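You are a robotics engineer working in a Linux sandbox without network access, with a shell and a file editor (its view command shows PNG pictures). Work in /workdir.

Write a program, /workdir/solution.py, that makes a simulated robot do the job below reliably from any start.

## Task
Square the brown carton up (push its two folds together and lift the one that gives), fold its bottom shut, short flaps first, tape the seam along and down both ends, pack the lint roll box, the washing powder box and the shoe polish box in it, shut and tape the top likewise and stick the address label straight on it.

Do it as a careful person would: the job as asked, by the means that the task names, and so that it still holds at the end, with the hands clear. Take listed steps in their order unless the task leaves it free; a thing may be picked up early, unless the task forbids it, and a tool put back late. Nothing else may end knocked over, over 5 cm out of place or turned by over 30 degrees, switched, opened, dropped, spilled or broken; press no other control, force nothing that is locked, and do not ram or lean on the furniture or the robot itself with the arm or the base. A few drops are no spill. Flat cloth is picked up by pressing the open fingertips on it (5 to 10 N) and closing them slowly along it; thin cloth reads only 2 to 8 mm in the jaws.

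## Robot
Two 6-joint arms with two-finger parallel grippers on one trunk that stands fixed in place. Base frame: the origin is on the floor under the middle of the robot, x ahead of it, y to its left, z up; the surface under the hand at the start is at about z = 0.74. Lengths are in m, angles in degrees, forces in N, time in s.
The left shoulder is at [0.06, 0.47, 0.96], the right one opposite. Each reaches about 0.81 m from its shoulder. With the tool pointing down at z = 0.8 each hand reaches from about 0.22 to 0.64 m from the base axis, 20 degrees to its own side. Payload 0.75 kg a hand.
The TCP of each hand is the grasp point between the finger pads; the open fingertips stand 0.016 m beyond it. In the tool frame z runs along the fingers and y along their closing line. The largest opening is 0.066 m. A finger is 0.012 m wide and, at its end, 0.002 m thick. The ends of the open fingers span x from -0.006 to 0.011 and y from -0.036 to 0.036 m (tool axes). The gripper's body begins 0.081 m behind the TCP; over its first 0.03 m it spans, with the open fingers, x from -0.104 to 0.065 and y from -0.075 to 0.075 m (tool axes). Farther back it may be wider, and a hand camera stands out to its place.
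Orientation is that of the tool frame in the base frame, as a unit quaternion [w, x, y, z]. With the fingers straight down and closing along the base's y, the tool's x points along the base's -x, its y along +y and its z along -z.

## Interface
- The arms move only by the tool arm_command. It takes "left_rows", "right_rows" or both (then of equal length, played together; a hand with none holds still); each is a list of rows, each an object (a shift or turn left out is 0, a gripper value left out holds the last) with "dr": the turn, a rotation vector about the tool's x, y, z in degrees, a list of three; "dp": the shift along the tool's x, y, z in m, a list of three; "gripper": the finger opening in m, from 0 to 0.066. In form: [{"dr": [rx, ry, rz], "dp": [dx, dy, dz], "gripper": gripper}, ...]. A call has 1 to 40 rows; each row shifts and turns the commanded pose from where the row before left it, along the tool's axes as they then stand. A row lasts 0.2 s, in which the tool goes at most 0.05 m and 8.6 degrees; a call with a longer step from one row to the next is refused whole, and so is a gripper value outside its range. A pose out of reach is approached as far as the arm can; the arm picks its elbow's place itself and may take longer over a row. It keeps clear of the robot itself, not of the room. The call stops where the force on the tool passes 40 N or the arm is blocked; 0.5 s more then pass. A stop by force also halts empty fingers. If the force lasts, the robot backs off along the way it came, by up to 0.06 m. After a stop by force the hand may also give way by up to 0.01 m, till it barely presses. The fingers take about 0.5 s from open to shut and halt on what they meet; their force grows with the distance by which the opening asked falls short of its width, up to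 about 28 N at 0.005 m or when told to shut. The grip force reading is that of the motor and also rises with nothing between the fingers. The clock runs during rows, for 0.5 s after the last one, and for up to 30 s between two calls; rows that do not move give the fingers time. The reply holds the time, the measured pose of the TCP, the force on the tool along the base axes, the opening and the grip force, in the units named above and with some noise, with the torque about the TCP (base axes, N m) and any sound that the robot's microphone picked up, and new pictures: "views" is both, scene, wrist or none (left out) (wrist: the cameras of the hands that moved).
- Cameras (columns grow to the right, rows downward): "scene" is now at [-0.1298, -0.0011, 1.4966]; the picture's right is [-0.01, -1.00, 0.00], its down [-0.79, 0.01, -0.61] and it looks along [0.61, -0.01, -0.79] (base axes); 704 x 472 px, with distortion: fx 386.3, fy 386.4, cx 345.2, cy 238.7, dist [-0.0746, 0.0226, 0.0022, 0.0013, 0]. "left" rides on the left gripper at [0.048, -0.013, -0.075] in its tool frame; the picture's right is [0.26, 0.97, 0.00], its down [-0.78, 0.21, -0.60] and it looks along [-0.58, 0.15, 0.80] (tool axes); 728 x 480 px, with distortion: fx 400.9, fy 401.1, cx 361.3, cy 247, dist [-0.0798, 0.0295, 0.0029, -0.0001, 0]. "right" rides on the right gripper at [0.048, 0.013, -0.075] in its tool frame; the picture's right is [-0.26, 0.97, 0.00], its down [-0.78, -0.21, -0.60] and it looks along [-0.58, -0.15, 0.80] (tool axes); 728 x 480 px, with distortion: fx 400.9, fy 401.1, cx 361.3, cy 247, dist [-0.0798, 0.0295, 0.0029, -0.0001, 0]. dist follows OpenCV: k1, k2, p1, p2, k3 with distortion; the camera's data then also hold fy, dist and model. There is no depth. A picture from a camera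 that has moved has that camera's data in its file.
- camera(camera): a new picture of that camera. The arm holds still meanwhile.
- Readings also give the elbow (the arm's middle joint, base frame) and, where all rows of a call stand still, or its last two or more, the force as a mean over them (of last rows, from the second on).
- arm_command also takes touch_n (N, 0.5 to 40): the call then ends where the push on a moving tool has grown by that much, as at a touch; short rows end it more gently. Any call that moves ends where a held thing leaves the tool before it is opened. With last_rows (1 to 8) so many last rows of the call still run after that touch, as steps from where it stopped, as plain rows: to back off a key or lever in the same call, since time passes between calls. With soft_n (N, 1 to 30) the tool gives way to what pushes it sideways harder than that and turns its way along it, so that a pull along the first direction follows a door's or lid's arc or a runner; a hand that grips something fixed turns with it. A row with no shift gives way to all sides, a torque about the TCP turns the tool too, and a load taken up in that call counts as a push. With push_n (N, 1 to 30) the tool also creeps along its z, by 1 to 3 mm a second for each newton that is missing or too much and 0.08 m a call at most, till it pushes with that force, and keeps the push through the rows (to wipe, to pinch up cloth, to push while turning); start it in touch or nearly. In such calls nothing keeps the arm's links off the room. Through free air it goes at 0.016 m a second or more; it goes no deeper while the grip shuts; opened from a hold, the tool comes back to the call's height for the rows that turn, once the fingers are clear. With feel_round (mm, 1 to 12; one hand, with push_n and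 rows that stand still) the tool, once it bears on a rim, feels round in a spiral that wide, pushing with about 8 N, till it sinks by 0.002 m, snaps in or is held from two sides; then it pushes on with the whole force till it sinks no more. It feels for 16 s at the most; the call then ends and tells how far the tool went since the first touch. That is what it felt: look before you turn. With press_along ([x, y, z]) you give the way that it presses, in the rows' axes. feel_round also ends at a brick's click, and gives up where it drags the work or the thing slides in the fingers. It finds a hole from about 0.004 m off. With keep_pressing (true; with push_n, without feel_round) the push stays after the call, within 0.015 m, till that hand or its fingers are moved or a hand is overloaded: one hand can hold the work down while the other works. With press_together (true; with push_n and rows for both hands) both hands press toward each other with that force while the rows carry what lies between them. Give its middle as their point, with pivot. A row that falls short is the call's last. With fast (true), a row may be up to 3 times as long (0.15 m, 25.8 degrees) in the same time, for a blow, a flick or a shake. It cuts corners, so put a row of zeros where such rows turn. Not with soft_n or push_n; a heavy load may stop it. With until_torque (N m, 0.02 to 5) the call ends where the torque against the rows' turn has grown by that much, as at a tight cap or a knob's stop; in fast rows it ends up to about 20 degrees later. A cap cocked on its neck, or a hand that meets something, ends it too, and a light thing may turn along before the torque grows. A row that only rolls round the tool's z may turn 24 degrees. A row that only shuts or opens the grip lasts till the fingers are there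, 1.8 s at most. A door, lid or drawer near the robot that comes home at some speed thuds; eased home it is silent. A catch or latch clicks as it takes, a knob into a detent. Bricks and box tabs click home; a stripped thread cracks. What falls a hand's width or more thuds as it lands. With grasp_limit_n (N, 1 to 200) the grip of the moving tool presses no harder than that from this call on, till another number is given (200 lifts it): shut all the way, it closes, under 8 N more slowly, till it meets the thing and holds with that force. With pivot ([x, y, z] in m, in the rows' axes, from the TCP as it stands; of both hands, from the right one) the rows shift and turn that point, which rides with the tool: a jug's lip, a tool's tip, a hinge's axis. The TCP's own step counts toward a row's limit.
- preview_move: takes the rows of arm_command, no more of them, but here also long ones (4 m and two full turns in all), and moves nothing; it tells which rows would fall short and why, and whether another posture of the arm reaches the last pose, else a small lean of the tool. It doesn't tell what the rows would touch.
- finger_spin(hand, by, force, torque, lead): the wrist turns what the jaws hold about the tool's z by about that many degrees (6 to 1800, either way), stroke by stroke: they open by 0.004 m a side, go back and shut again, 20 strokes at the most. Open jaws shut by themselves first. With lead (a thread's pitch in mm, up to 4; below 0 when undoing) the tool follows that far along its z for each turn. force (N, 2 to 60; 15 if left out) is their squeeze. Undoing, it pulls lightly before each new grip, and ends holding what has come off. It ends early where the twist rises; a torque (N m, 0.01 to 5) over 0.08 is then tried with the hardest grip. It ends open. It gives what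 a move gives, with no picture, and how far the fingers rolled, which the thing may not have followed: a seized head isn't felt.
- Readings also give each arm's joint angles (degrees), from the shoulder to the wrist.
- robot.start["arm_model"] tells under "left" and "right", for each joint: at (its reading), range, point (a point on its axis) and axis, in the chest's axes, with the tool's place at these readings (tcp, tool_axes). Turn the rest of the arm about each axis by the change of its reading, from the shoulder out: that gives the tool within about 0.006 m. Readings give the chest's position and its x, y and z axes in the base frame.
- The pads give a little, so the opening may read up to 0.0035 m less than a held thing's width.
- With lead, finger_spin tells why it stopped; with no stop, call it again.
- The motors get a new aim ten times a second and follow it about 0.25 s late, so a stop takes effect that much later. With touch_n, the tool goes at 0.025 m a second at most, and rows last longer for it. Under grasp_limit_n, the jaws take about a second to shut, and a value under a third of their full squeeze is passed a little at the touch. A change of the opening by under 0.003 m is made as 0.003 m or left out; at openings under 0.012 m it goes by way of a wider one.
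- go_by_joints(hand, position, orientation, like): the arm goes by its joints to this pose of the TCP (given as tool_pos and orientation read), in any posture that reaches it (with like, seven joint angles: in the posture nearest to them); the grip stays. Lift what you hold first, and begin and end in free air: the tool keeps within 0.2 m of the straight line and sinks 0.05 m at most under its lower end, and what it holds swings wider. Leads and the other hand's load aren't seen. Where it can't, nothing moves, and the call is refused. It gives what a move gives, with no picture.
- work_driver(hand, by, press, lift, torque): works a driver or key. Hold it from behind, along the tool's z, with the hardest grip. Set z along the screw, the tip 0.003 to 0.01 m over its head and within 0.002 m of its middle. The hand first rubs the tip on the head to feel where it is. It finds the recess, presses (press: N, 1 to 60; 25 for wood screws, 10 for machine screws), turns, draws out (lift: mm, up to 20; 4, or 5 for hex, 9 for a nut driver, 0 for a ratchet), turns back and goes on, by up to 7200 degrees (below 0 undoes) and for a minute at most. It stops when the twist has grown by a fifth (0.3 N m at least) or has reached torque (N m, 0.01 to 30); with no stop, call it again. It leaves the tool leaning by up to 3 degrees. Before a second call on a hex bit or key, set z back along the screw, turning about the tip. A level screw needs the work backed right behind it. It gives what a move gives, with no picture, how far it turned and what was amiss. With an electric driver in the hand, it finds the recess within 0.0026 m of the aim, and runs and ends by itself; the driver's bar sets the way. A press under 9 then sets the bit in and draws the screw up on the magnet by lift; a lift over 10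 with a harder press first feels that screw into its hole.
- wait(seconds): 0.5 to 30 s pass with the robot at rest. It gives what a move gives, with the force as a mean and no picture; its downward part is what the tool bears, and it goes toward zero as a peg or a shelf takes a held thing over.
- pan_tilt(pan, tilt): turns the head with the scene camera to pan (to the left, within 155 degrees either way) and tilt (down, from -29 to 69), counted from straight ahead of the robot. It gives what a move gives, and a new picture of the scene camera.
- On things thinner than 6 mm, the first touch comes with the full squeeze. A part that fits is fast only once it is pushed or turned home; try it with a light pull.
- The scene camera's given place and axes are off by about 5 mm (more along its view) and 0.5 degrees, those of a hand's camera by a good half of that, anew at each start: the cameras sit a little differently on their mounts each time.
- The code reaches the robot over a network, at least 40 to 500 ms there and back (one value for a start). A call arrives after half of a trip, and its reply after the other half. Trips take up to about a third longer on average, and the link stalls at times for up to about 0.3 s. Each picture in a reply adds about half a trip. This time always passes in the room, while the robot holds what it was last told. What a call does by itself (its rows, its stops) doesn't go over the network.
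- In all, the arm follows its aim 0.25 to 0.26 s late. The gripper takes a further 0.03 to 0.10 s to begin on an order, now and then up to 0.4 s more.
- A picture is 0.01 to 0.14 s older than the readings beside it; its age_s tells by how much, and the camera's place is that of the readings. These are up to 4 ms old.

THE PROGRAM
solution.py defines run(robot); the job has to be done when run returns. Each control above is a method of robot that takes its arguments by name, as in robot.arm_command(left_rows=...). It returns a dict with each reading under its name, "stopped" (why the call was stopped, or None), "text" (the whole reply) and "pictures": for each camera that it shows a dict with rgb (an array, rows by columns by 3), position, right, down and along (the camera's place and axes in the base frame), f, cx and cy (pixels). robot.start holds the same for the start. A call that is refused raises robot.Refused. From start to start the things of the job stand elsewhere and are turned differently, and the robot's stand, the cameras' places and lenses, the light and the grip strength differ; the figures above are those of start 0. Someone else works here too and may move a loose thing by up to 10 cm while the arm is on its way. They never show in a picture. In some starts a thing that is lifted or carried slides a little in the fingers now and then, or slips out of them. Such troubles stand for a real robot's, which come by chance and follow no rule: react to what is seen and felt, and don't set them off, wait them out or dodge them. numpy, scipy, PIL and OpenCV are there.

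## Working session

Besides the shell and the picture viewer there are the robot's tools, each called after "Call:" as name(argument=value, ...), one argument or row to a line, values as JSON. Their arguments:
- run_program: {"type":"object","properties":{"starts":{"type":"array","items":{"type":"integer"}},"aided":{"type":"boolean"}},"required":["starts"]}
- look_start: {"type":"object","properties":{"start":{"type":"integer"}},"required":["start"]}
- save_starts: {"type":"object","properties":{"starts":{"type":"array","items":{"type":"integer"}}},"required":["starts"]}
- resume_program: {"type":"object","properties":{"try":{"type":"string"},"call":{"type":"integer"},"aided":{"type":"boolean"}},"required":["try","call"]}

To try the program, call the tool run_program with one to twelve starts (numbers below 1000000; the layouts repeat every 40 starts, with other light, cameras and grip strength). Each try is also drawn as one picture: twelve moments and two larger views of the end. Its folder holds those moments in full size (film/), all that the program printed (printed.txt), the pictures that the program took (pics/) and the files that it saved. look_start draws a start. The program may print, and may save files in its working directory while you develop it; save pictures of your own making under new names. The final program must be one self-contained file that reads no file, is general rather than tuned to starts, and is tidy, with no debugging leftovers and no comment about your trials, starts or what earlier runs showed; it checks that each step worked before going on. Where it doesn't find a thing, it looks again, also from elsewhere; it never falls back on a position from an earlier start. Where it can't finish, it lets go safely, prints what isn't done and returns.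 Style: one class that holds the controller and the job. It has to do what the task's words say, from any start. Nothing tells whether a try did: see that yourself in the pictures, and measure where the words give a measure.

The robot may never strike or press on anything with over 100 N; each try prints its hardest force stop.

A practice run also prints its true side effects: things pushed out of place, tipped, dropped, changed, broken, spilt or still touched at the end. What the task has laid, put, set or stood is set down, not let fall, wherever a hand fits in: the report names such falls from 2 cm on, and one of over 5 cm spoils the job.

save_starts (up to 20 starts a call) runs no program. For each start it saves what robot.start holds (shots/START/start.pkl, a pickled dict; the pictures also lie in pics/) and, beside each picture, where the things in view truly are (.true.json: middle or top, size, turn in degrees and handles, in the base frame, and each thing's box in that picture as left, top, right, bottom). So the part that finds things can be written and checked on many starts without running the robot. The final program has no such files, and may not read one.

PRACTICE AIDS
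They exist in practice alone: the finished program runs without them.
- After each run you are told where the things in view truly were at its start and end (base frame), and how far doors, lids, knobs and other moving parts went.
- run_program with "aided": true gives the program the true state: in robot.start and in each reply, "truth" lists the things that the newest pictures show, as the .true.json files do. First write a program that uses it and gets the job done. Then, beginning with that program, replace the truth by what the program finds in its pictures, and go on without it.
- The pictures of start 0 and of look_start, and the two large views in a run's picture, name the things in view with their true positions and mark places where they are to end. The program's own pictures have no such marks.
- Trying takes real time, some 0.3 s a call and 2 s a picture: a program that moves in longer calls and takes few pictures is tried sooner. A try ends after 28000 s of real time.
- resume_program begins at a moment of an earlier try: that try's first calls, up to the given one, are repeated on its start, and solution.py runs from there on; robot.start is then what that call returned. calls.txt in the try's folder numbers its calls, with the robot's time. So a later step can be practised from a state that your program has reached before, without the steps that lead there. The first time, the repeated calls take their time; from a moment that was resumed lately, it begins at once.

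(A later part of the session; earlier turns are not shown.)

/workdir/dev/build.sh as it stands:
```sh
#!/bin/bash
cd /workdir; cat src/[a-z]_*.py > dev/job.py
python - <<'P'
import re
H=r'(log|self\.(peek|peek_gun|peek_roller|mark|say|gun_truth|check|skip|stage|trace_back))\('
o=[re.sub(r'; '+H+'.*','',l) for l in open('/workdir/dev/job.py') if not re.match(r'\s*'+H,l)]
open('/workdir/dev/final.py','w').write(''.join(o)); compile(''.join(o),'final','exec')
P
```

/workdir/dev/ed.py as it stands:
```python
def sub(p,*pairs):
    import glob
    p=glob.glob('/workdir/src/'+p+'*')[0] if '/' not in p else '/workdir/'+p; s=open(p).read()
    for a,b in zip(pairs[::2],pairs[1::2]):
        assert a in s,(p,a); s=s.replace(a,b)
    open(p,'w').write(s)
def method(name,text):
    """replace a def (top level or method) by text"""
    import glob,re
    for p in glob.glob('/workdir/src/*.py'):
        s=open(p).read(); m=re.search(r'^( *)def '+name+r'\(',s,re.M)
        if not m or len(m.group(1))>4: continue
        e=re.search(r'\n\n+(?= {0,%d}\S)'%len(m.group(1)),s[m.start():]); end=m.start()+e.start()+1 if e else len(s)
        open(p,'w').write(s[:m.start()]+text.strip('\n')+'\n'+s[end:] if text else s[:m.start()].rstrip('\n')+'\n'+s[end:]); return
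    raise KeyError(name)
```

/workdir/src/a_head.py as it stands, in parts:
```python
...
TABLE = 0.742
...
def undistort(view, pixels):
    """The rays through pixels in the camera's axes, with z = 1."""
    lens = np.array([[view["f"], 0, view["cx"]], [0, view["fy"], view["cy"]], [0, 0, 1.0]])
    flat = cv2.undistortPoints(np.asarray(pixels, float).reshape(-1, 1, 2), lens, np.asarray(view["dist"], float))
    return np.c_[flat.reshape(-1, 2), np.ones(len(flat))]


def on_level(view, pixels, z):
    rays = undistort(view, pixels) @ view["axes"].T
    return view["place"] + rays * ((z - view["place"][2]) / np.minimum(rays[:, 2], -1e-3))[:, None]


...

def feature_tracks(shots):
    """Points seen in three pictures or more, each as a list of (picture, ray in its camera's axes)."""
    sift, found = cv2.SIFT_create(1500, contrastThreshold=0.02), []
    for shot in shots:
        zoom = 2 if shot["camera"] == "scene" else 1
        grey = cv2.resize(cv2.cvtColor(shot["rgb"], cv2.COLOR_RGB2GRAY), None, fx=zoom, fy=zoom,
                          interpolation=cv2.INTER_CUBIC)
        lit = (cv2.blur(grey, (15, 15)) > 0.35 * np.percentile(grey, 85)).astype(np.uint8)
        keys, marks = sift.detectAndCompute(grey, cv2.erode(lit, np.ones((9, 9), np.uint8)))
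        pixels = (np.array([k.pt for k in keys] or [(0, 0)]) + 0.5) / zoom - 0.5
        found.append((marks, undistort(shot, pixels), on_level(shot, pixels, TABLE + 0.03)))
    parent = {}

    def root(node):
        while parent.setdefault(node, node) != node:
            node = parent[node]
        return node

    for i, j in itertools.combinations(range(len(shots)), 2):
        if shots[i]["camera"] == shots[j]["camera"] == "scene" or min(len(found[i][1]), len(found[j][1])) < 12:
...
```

View /workdir/tmp/m.png

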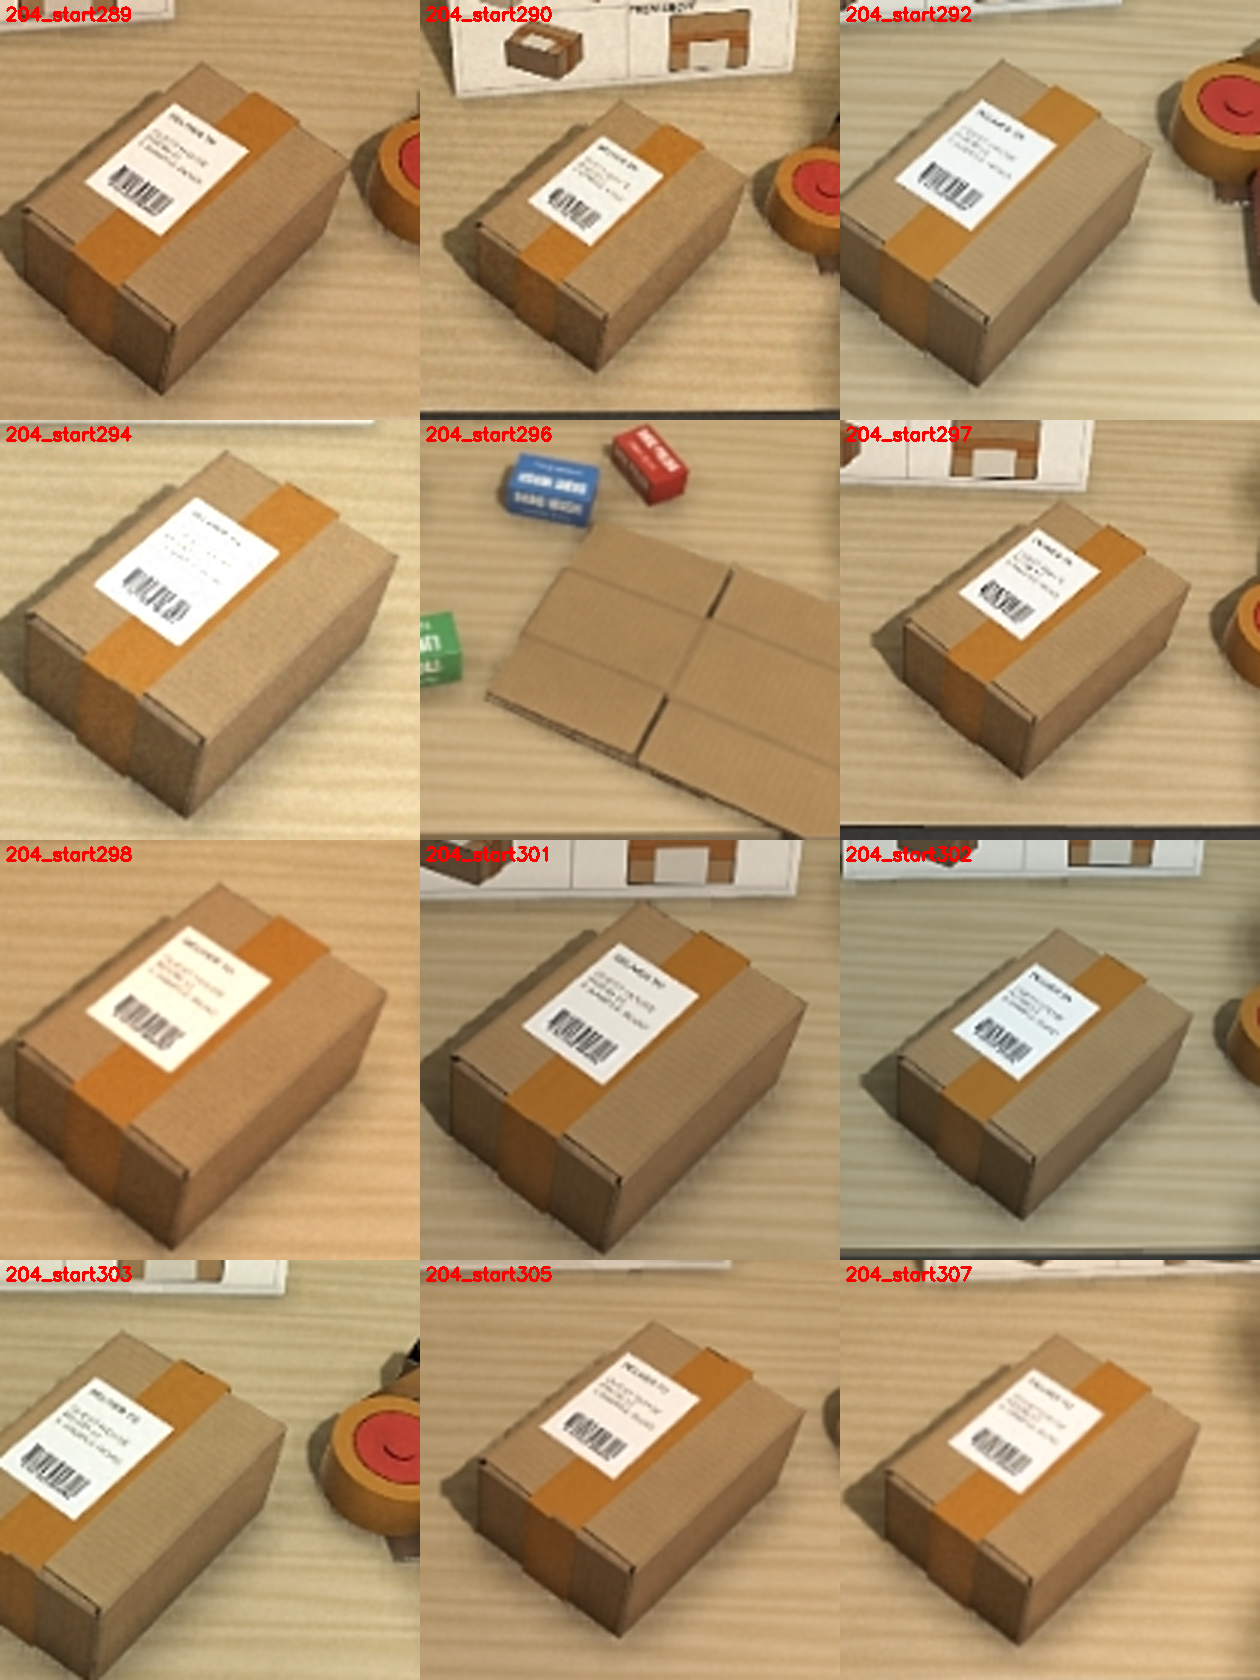

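```bash
cd /workdir && free -m; cat /sys/fs/cgroup/memory.max /sys/fs/cgroup/memory.peak /sys/fs/cgroup/memory.events 2>/dev/null; dmesg 2>/dev/null | tail -8; ls runs/204_start296; cat src/e_look.py
```

```text
               total        used        free      shared  buff/cache   available
Mem:            3984         368        3375          13         481        3616
Swap:              0           0           0
calls.txt
film
film.png
pics
printed.txt
solution.py

    # Looking

    def look(self, camera="scene", head=(0, 55)):
        view = corrected(self.shoot(camera, head if camera == "scene" else None), self.error[camera])
        view["colour"] = log_colour(view["rgb"]) - self.wood[camera]
        return view

    def screened(self, view):
        """The view with the standing carton noted as hiding what lies behind it."""
        if self.carton is None:
            return view
        return {**view, "screens": view["screens"] + carton_model(self.height, self.lower)(self.carton)[0]}

    def find_flat(self, view):
        guesses = candidates(view, "card", TABLE + 0.01, FLAT, np.arange(45, 136, 5))
        return best_fit([fit([view], flat_model, guess, (0.02, 0.02, 6), "card") for guess in guesses], 0.12)

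    def find_box(self, view, name):
        """A box on the table: its middle and the heading of its long side."""
        (colour, size), fits = GOODS[name], []
        for x, y, _ in candidates(view, colour, TABLE + size[2] / 2, size + 0.01, np.arange(0, 180, 15), 4):
            if self.apart((x, y, 0), "gun"):
                rough = [fit([view], box_model(size), (x, y, yaw), (0.012, 0.012, 14), colour, scales=(1, 0.4, 0.15))
                         for yaw in range(0, 180, 20)]
                fits.append(fit([view], box_model(size), best_fit(rough, -1), (0.005, 0.005, 8), colour))
        return best_fit(fits, 0.2)

    def find_label(self, view):
        """The white label that lies on a dark feeder."""
        fits = []
        for guess in candidates(view, "white", FEEDER_TOP, LABEL, np.arange(-60, 61, 10), 6):
            place, quality = fit([view], label_model, (*guess, FEEDER_TOP), (0.015, 0.015, 12, 1e-4), "white")
            feeder = np.array([vec(*place[:2], FEEDER_TOP) + turn(Z, place[2]) @ vec(x, y, 0)
                               for x in (0, 0.03, 0.06) for y in (-0.048, 0.048)])
            if sample(likeness(view, "dark"), project(view, feeder)).mean() > 0.5:
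                fits.append((place, quality))
        return best_fit(fits, 0.3)

    def find_gun(self, view):
        hubs = candidates(view, "red", TABLE + 0.053, (0.064, 0.064), [0], 4)
        rough = [fit([view], gun_model(0), (*(hub - turn(Z, yaw) @ ROLL)[:2], yaw), (0.01, 0.01, 10), "gun", scales=(1, 0.4))
                 for hub in hubs for yaw in range(-45, 61, 15)]
        guess = best_fit(rough, 0.1)
        return None if guess is None else best_fit([fit([view], gun_model(0), guess, (0.005, 0.005, 4), "gun")], 0.2)

    def find_fallen_gun(self):
        """The place and the lie of the gun, however it has landed."""
        for view in map(self.screened, self.views([self.gun_home, DANGLING], ["right"])):
            fits, handles = [], candidates(view, "red", TABLE + 0.035, (0.126, 0.026), np.arange(0, 180, 10))
            for (x, y, yaw), lie, way in itertools.product(handles, LIES, (0, -180)):
                guess = vec(x, y, yaw + way) - lying_gun((0, 0, yaw + way), lie)[1] @ HANDLE * (1, 1, 0)
                place, quality = fit([view], gun_model(lie), guess, (0.012, 0.012, 8), "gun")
                origin, axes = lying_gun(place, lie)
                roll = disc(origin + axes @ ROLL, axes, 0.035)
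                not_wood = np.abs(sample(view["colour"], project(view, roll))[:, :2]).sum(1) > 0.15
                fits.append(((place, lie), quality * np.mean(not_wood & in_sight(view, roll)) - 0.03 * (lie % 180 > 0)))
            log("fallen", *sorted(fits, key=lambda f: -f[1])[:3]); self.say("red tape gun")
            if best_fit(fits, 0.2):
                return best_fit(fits, 0.2)
        raise Failed("the tape gun is lost")

    def apart(self, spot, *names):
        """Whether a spot on the table lies outside the named things."""
        return clearance([on_table(spot, (0.01, 0.01, 0.01))], self.blocks_of(*names)) > 0.005

    def blocks_of(self, *names):
        return [box for key, box in self.obstacles.items() if key.startswith(names)]

    def note(self, name, place):
        self.things[name] = place
        self.obstacles.update({f"{name} {k}": box for k, box in enumerate(blocks(name, place))})

    def forget(self, name):
        self.obstacles = {key: box for key, box in self.obstacles.items() if not key.startswith(name)}

    def overlooking(self, hand, spot):
        """Postures in which the hand's camera looks down on a spot of the table, the steepest first."""
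        for slant, roll in itertools.product((0, 15, 30), range(0, 360, 45)):
            sight = heading(azimuth(spot - shoulder(hand))) * sin(slant) - Z * cos(slant)
            pose = at(vec(*spot[:2], TABLE) - 0.33 * sight, frame(sight, x=heading(roll)) @ turn(Y, 36), CAMERA)
            yield from (q for q in inverse(hand, pose) if ease(q[None]) > 0.6)

    def views(self, spots=(), hands=HANDS):
        """Pictures of the table from ever more places, also from over the spots; only the given hands move for them."""
        yield self.look()
        self.rest(*hands)
        for head in ((0, 55), (20, 48), (-25, 48)):
            yield self.look(head=head)
        stations = [(hand, self.overlooking(hand, spot)) for spot in spots for hand in reversed(hands)]
        for hand, postures in stations + [(hand, [q]) for hand in hands for q in SURVEY[[7, 4, 1]]]:
            q = next((q for q in postures if self.room(hand, [q], OPEN)[0] > 0.03), None)
            if q is not None and len(self.held[hand]) == 0:
                self.travel(hand, q, OPEN)
                view = self.look(hand)
                self.rest(hand)
                yield view

    def locate(self, *names):
        """Finds things on the table afresh."""
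        missing, finders = list(names), {"flat": self.find_flat, "label": self.find_label, "gun": self.find_gun}
        for view in map(self.screened, self.views([self.things[name] for name in names if name in self.things])):
            for name in list(missing):
                place = self.find_box(view, name) if name in GOODS else finders[name](view)
                if place is not None and in_sight(view, np.concatenate(MODELS[name][0](place)[0])).mean() > 0.6:
                    self.note(name, place)
                    missing.remove(name)
            if not missing:
                return
        raise Failed("not found: " + ", ".join(missing))

    def refine(self, name, *cameras):
        """Measures a thing from close by; false if it is no longer where it was."""
        (model, colour, least), before = MODELS[name], self.things[name]
        views = [self.screened(self.look(camera)) for camera in cameras]
        fits = [fit(views, model, np.r_[before[:3] + 0.012 * shift, before[3:]], (0.012, 0.012, 10, 0.004)[:len(before)], colour)
                for shift in (NONE, X, -X, Y, -Y)]
        place = best_fit([(place, quality - 2 * np.linalg.norm((place - before)[:2])) for place, quality in fits], least)
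        log("refine", name, place, place is not None and place - before, max(quality for _, quality in fits))
        if place is not None:
            self.note(name, place)
        return place is not None
```

```bash
cd /workdir && cat src/b_see.py
```

```text
def log_colour(rgb):
    """Log ratios of red to green and green to blue, and the log brightness."""
    level = np.log(cv2.GaussianBlur(rgb.astype(np.float32), (0, 0), 0.6) + 6)
    return np.stack([level[..., 0] - level[..., 1], level[..., 1] - level[..., 2], level.mean(-1)], -1)


def sample(image, pixels):
    if len(pixels) == 0:
        return np.zeros(pixels.shape[:-1] + image.shape[2:])
    flat = np.asarray(pixels, np.float32).reshape(len(pixels), -1, 2)
    values = cv2.remap(image, flat[..., 0], flat[..., 1], cv2.INTER_LINEAR, borderMode=cv2.BORDER_REPLICATE)
    return values.reshape(pixels.shape[:-1] + image.shape[2:])


def in_sight(view, points, faces=()):
    """Which points lie in the picture with no arm, no screen and none of the faces before them."""
    pixels, rays = project(view, points), points - view["place"]
    seen = (pixels > 3).all(1) & (pixels < np.array(view["rgb"].shape[1::-1]) - 4).all(1)
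    length = np.linalg.norm(rays, axis=1)
    rays = rays / length[:, None]
    spheres = np.concatenate(view["arms"])
    spheres = spheres[np.linalg.norm(spheres[:, :3] - view["place"], axis=1) > spheres[:, 3] + 0.012]
    centres = spheres[:, :3] - view["place"]
    along = rays @ centres.T
    seen &= ~(((centres**2).sum(1) - along**2 < spheres[:, 3]**2) & (along > 0) & (along < length[:, None])).any(1)
    for face in [*view["screens"], *faces]:
        normal = np.cross(face[1] - face[0], face[2] - face[1])
        reach = ((face[0] - view["place"]) @ normal) / (rays @ normal + 1e-15)
        hits = view["place"] + rays * reach[:, None]
        inward = np.cross(normal, np.roll(face, -1, 0) - face)
        seen &= ~((hits @ inward.T > (inward * face).sum(1)).all(1) & (reach > 0) & (reach < length - 0.004))
    return seen


def wood_colour(views):
    """The table's colour in one camera's pictures, against which all other colours are judged."""
    points = np.random.default_rng(0).random((3000, 3)) * (0.45, 0.9, 0) + (0.24, -0.5, TABLE)
    colours = np.concatenate([sample(log_colour(v["rgb"]), project(v, points))[in_sight(v, points)] for v in views])
    return np.median(colours[colours[:, 2] > np.percentile(colours[:, 2], 55)], 0)


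def likeness(view, colour):
    """How much each pixel has a colour, from 0 to 1."""
    a, b, light = np.moveaxis(view["colour"], -1, 0)
    ramps = {"card": lambda: ((a + 0.045 * light - 0.022) / 0.035, (0.3 - a + b) / 0.1),
             "green": lambda: ((-a - 0.14) / 0.12, (b + 0.2) / 0.1),
             "blue": lambda: ((-a - b - 0.5) / 0.15, (-b - 0.25) / 0.1),
             "red": lambda: ((a - 0.2) / 0.15, (a - b - 0.25) / 0.15),
             "gun": lambda: ((a - 0.17) / 0.1, (a + b - 0.3) / 0.15),
             "white": lambda: ((-a - b - 0.12) / 0.1, (light + 0.6) / 0.25, (a + 0.3) / 0.1, (b + 0.42) / 0.1),
             "dark": lambda: ((-light - 0.5) / 0.25, (-a - b - 0.15) / 0.12)}[colour]()
    return np.clip(np.min(ramps, 0), 0, 1).astype(np.float32)


def outline(view, faces):
    mask = np.zeros(view["rgb"].shape[:2], np.uint8)
    for face in faces:
        ring = np.linspace(face, np.roll(face, -1, 0), 3, endpoint=False, axis=1).reshape(-1, 3)
        cv2.fillPoly(mask, [np.round(project(view, ring) * 16).astype(np.int32)], 1, shift=4)
    return mask.astype(np.float32)


def coverage(view, faces, colour):
    """The share of a thing's outside that shows its colour, as far as that is in sight; a face seen edge on doesn't count."""
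    faces = np.array(faces)
    centres, normals = faces.mean(1), np.array([unit(np.cross(face[1] - face[0], face[2] - face[1])) for face in faces])
    facing = np.sign(((centres - centres.mean(0)) * normals).sum(1)) * ((view["place"] - centres) * normals).sum(1) > 0.1
    points = np.concatenate([(k * faces + (1 - k) * centres[:, None])[facing].reshape(-1, 3) for k in (0.3, 0.8)])
    seen = in_sight(view, points)
    shades = {"colour": sample(view["colour"], project(view, points))}
    return likeness(shades, colour)[seen].sum() / max(seen.sum(), 0.4 * len(seen), 1)


def rims(faces):
    return np.concatenate([np.stack([face, np.roll(face, -1, 0)], 1) for face in faces])


def fit(views, model, guess, spread, colour, scales=(1, 0.5, 0.2, 0.08)):
    """The parameters at which a model (faces and edges) lies best on the edges in the pictures, and how well it does (0 to 1)."""
    guess, spread, random = np.array(guess, float), np.array(spread, float), np.random.default_rng(0)
    best, maps, quality = guess, [likeness(view, colour) for view in views], 0.0
    counts = np.ceil(np.linalg.norm(np.diff(model(guess)[1], axis=1)[:, 0], axis=1) / 0.008).astype(int)
    edge = np.repeat(np.arange(len(counts)), counts)
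    share = np.concatenate([(np.arange(n) + 0.5) / n for n in counts])[:, None]

    def points(edges):
        return edges[edge, 0] * (1 - share) + edges[edge, 1] * share

    for scale in scales:
        faces, edges = model(best)
        here, moved = points(edges), [points(model(best + 0.01 * s)[1]) for s in np.diag(spread)]
        profiles, slopes, offsets = [], [], np.arange(-40, 40.1, 0.5)
        for view, like in zip(views, maps):
            pixels = project(view, here)
            tangent = project(view, here + 0.01 * (edges[edge, 1] - edges[edge, 0])) - pixels
            tangent /= np.linalg.norm(tangent, axis=1, keepdims=True) + 1e-9
            seen = in_sight(view, here, faces)
            if not seen.any():
                continue
            pixels, tangent = pixels[seen], tangent[seen]
            normal = tangent[:, ::-1] * (1, -1)
            line = pixels[:, None] + offsets[:, None] * normal[:, None]
            shade = sum(sample(view["colour"], line + k * tangent[:, None]) for k in (-1.2, 0, 1.2)) * vec(0.6, 0.6, 0.33)
            jump = np.linalg.norm(np.roll(shade, -2, 1) - np.roll(shade, 2, 1), axis=2)
            mask, has = outline(view, faces), sample(like, line)
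            side = sample(mask, pixels + 3 * normal) - sample(mask, pixels - 3 * normal)
            border = sum(np.roll(has, -k, 1) - np.roll(has, k, 1) for k in (1, 2, 4, 6)) / 4
            profiles.append(0.6 * jump / (jump + 0.15) + 0.6 * side[:, None] * border)
            slopes.append(np.stack([((project(view, m[seen]) - pixels) * normal).sum(1) * 100 for m in moved], 1))
        if not profiles:
            return best, 0.0
        profiles, slopes = np.concatenate(profiles).astype(np.float32), np.concatenate(slopes)
        profiles -= np.median(profiles[:, 50:-50], axis=1, keepdims=True)
        profiles[:, :8] = profiles[:, -8:] = 0
        blur = np.clip(0.25 * scale * np.median(np.linalg.norm(slopes, axis=1)), 0.4, 4)
        smooth = cv2.GaussianBlur(profiles, (0, 1), 2 * blur)

        def scores(changes):
            where = np.clip(80 + 2 * changes @ slopes.T, 0, 159.9)
            low, rows = where.astype(int), np.arange(len(slopes))
            value = smooth[rows, low] + (smooth[rows, low + 1] - smooth[rows, low]) * (where - low)
            return value.mean(1) - 0.001 * (((best - guess) / spread + changes)**2).sum(1)

        change = np.zeros(len(guess))
        for reach in (1, 0.5):
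            tries = np.r_[[change], change + random.uniform(-1, 1, (700, len(guess))) * scale * reach]
            change = tries[scores(tries).argmax()]
        for reach, axis in itertools.product((1, 0.3, 0.1), np.eye(len(guess))):
            tries = change + np.linspace(-1, 1, 21)[:, None] * axis * scale * reach
            change = tries[scores(tries).argmax()]
        best, quality = best + change * spread, scores(change[None])[0] * min(1, len(slopes) / (0.25 * len(edge)))
    return best, quality


def from_above(view, colour, z):
    """A grid over the table at height z, 4 mm fine, and how much it has a colour: -0.5 to 0.5, or 0 where hidden."""
    grid = np.stack(np.meshgrid(np.arange(0.08, 0.8, 0.004), np.arange(-0.68, 0.48, 0.004), [z], indexing="ij"), -1)[:, :, 0]
    seen = in_sight(view, grid.reshape(-1, 3)).reshape(grid.shape[:2])
    return grid, (sample(cv2.blur(likeness(view, colour), (2, 2)), project(view, grid)) - 0.5) * seen


def candidates(view, colour, z, size, yaws, count=2, rim=0.02):
    """The places and headings at which a rectangle of a colour stands out best from what lies round it."""
    grid, like = from_above(view, colour, z)
    reach = int((np.hypot(*size[:2]) / 2 + rim) / 0.004) + 2
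    cells = np.moveaxis(np.mgrid[-reach:reach + 1, -reach:reach + 1], 0, -1) * 0.004
    scores = []
    for yaw in yaws:
        out = (np.abs(cells @ turn(Z, yaw)[:2, :2]) - np.array(size[:2]) / 2).max(-1)
        inside, ring = out < 0, (out > 0.002) & (out < rim)
        scores.append(cv2.filter2D(like, -1, inside / inside.sum() - 0.7 * ring / ring.sum(), borderType=cv2.BORDER_CONSTANT))
    scores, found = np.array(scores), []
    while len(found) < count and scores.max() > 0.3:
        k, i, j = np.unravel_index(scores.argmax(), scores.shape)
        found.append(vec(*grid[i, j, :2], yaws[k]))
        scores[:, np.linalg.norm(grid - grid[i, j], axis=-1) < 0.7 * size[1]] = 0
    return found


def fit_card(view, model, guesses, spread, search=False):
    """Fits a model of the carton; a search goes on round the guesses where they fit badly."""
    def tried(start):
        place, quality = fit([view], model, start, spread, "card")
        mask = outline(view, model(place)[0])
        ring = cv2.dilate(mask, np.ones((21, 21))) - cv2.dilate(mask, np.ones((5, 5)))
        left_over = (likeness(view, "card") * ring).sum() / max(ring.sum(), 1)
        return place, quality * coverage(view, model(place)[0], "card") * min(1, 1.08 - left_over)

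    fits = [tried(guess) for guess in guesses]
    if search and best_fit(fits, 0.22) is None:
        shifts = itertools.product(np.linspace(-0.12, 0.12, 9), np.linspace(-0.12, 0.12, 9), range(-45, 46, 15))
        starts = [np.r_[guess[:3] + shift, guess[3:]] for shift in shifts for guess in guesses]
        fits += map(tried, sorted(starts, key=lambda start: -coverage(view, model(start)[0], "card"))[:25 * len(guesses)])
    return max(fits, key=lambda found: found[1])


def best_fit(fits, least):
    place, quality = max(fits, key=lambda found: found[1], default=(None, 0))
    return place if quality > least else None


def quad(centre, u, v):
    return np.array([centre - u - v, centre + u - v, centre + u + v, centre - u + v])


def cuboid(centre, axes, half):
    h = axes.T * np.array(half)[:, None]
    return [quad(centre + s * h[k], h[k - 1], h[k - 2]) for k in range(3) for s in (-1, 1)]


def disc(centre, axes, radius, count=16):
    return centre + radius * np.array([heading(a) for a in np.arange(count) * 360 / count]) @ axes.T
```

```bash
cd /workdir && for s in 71 200 259; do python dev/mem.py 203_start$s | tail -5; done; python - <<'E'
import sys; sys.path.insert(0,'/workdir/dev')
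from ed import *
s=open('/workdir/src/a_head.py').read()
a=s.index('def feature_tracks'); b=s.index('    parent = {}')
s=s[:a]+'''def features(shot):
    """The marks and pixels of a picture's strongest features. The scene is enlarged, and searched in strips to spare memory."""
    zoom, found = 2 if shot["camera"] == "scene" else 1, []
    grey = cv2.resize(cv2.cvtColor(shot["rgb"], cv2.COLOR_RGB2GRAY), None, fx=zoom, fy=zoom, interpolation=cv2.INTER_CUBIC)
    lit = cv2.erode((cv2.blur(grey, (15, 15)) > 0.35 * np.percentile(grey, 85)).astype(np.uint8), np.ones((9, 9), np.uint8))
    for columns in np.array_split(np.arange(grey.shape[1]), zoom**2):
        strip = slice(max(columns[0] - 32, 0), columns[-1] + 33)
        keys, marks = cv2.SIFT_create(1500, contrastThreshold=0.02).detectAndCompute(grey[:, strip], lit[:, strip])
        found += [(key.response, marks[k], (key.pt[0] + strip.start, key.pt[1])) for k, key in enumerate(keys)
                  if columns[0] <= key.pt[0] + strip.start < columns[-1] + 1]
    found = sorted(found, key=lambda feature: -feature[0])[:1500] or [(0, None, (0, 0))]
    return np.array([mark for _, mark, _ in found]), (np.array([pixel for _, _, pixel in found]) + 0.5) / zoom - 0.5


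def feature_tracks(shots):
    """Points seen in three pictures or more, each as a list of (picture, ray in its camera's axes)."""
    found = [(marks, undistort(shot, pixels), on_level(shot, pixels, TABLE + 0.03))
             for shot, (marks, pixels) in zip(shots, map(features, shots))]
'''+s[b:]
open('/workdir/src/a_head.py','w').write(s)
E
dev/build.sh; for s in 71 200 259; do python dev/mem.py 203_start$s | tail -5; done
```

```text
bundle ['436232', '229340']
[972 359 347] 6.727504253387451
left [-0.7011  0.066   0.2835  2.8267 -1.7126  0.6693 -0.0009 -0.      0.0019  0.0447 -0.0948 -0.0613]
right [-0.8651  0.2252  0.0092  1.4341  0.619  -1.212  -0.0015 -0.0006 -0.0048 -0.1616  0.0214 -0.0162]
scene [ 0.      0.      0.      0.      0.      0.     -0.0034 -0.0028 -0.0023 -0.392   0.5395  0.0538]
bundle ['436308', '181192']
[919 642 321] 7.056252717971802
left [ 0.0057 -0.3013  0.0197 -0.7037  1.5381  0.0295 -0.0002  0.0009  0.004  -0.0085  0.0555  0.0349]
right [-0.7597 -0.2921 -0.5073  2.5579  1.9688  0.4334 -0.0019 -0.0009 -0.0019  0.0074 -0.1161 -0.0767]
scene [ 0.      0.      0.      0.      0.      0.      0.005   0.0027 -0.0084 -0.0369  0.1048 -0.0831]
bundle ['438556', '170784']
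[1093  656  278] 7.239221811294556
left [-0.2191 -0.5424 -0.0171  0.6929 -0.2106  0.3177 -0.004  -0.0016  0.0001 -0.1081 -0.0606 -0.0229]
right [ 0.9099 -0.1286 -0.51   -2.4921  0.0944  4.9912  0.0022 -0.002  -0.0022 -0.0618 -0.1258  0.0034]
scene [ 0.      0.      0.      0.      0.      0.      0.0009  0.0011 -0.0129  0.2488 -0.1157 -0.0433]
bundle ['250684', '173140']
[1007  380  375] 6.9404237270355225
left [-0.6996  0.0568  0.2884  2.8285 -1.7099  0.6812 -0.001   0.      0.0017  0.0475 -0.0981 -0.0641]
right [-0.8698  0.2321  0.0125  1.4328  0.6171 -1.2257 -0.0015 -0.0006 -0.0051 -0.1662  0.0142 -0.0231]
scene [ 0.      0.      0.      0.      0.      0.     -0.0038 -0.0022 -0.002  -0.3531  0.5648  0.0559]
bundle ['221268', '142588']
[935 647 367] 7.89572548866272
left [ 0.0188 -0.2945  0.031  -0.708   1.5394  0.0317 -0.0002  0.0009  0.0039 -0.0078  0.0563  0.0382]
right [-0.7431 -0.2789 -0.5045  2.5554  1.9711  0.4673 -0.0017 -0.0009 -0.0019  0.0063 -0.1207 -0.081 ]
scene [ 0.      0.      0.      0.      0.      0.      0.0039  0.0031 -0.0081 -0.03    0.1624 -0.0732]
bundle ['225224', '146372']
[1065  624  296] 8.54300308227539
left [-0.2123 -0.5369 -0.0181  0.691  -0.2119  0.3113 -0.004  -0.0017  0.0001 -0.1161 -0.057  -0.019 ]
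right [ 0.9097 -0.1249 -0.5014 -2.4952  0.093   4.9938  0.0021 -0.002  -0.0022 -0.0594 -0.1166  0.0104]
scene [ 0.      0.      0.      0.      0.      0.      0.0004  0.0012 -0.0126  0.2511 -0.0908 -0.0314]
```

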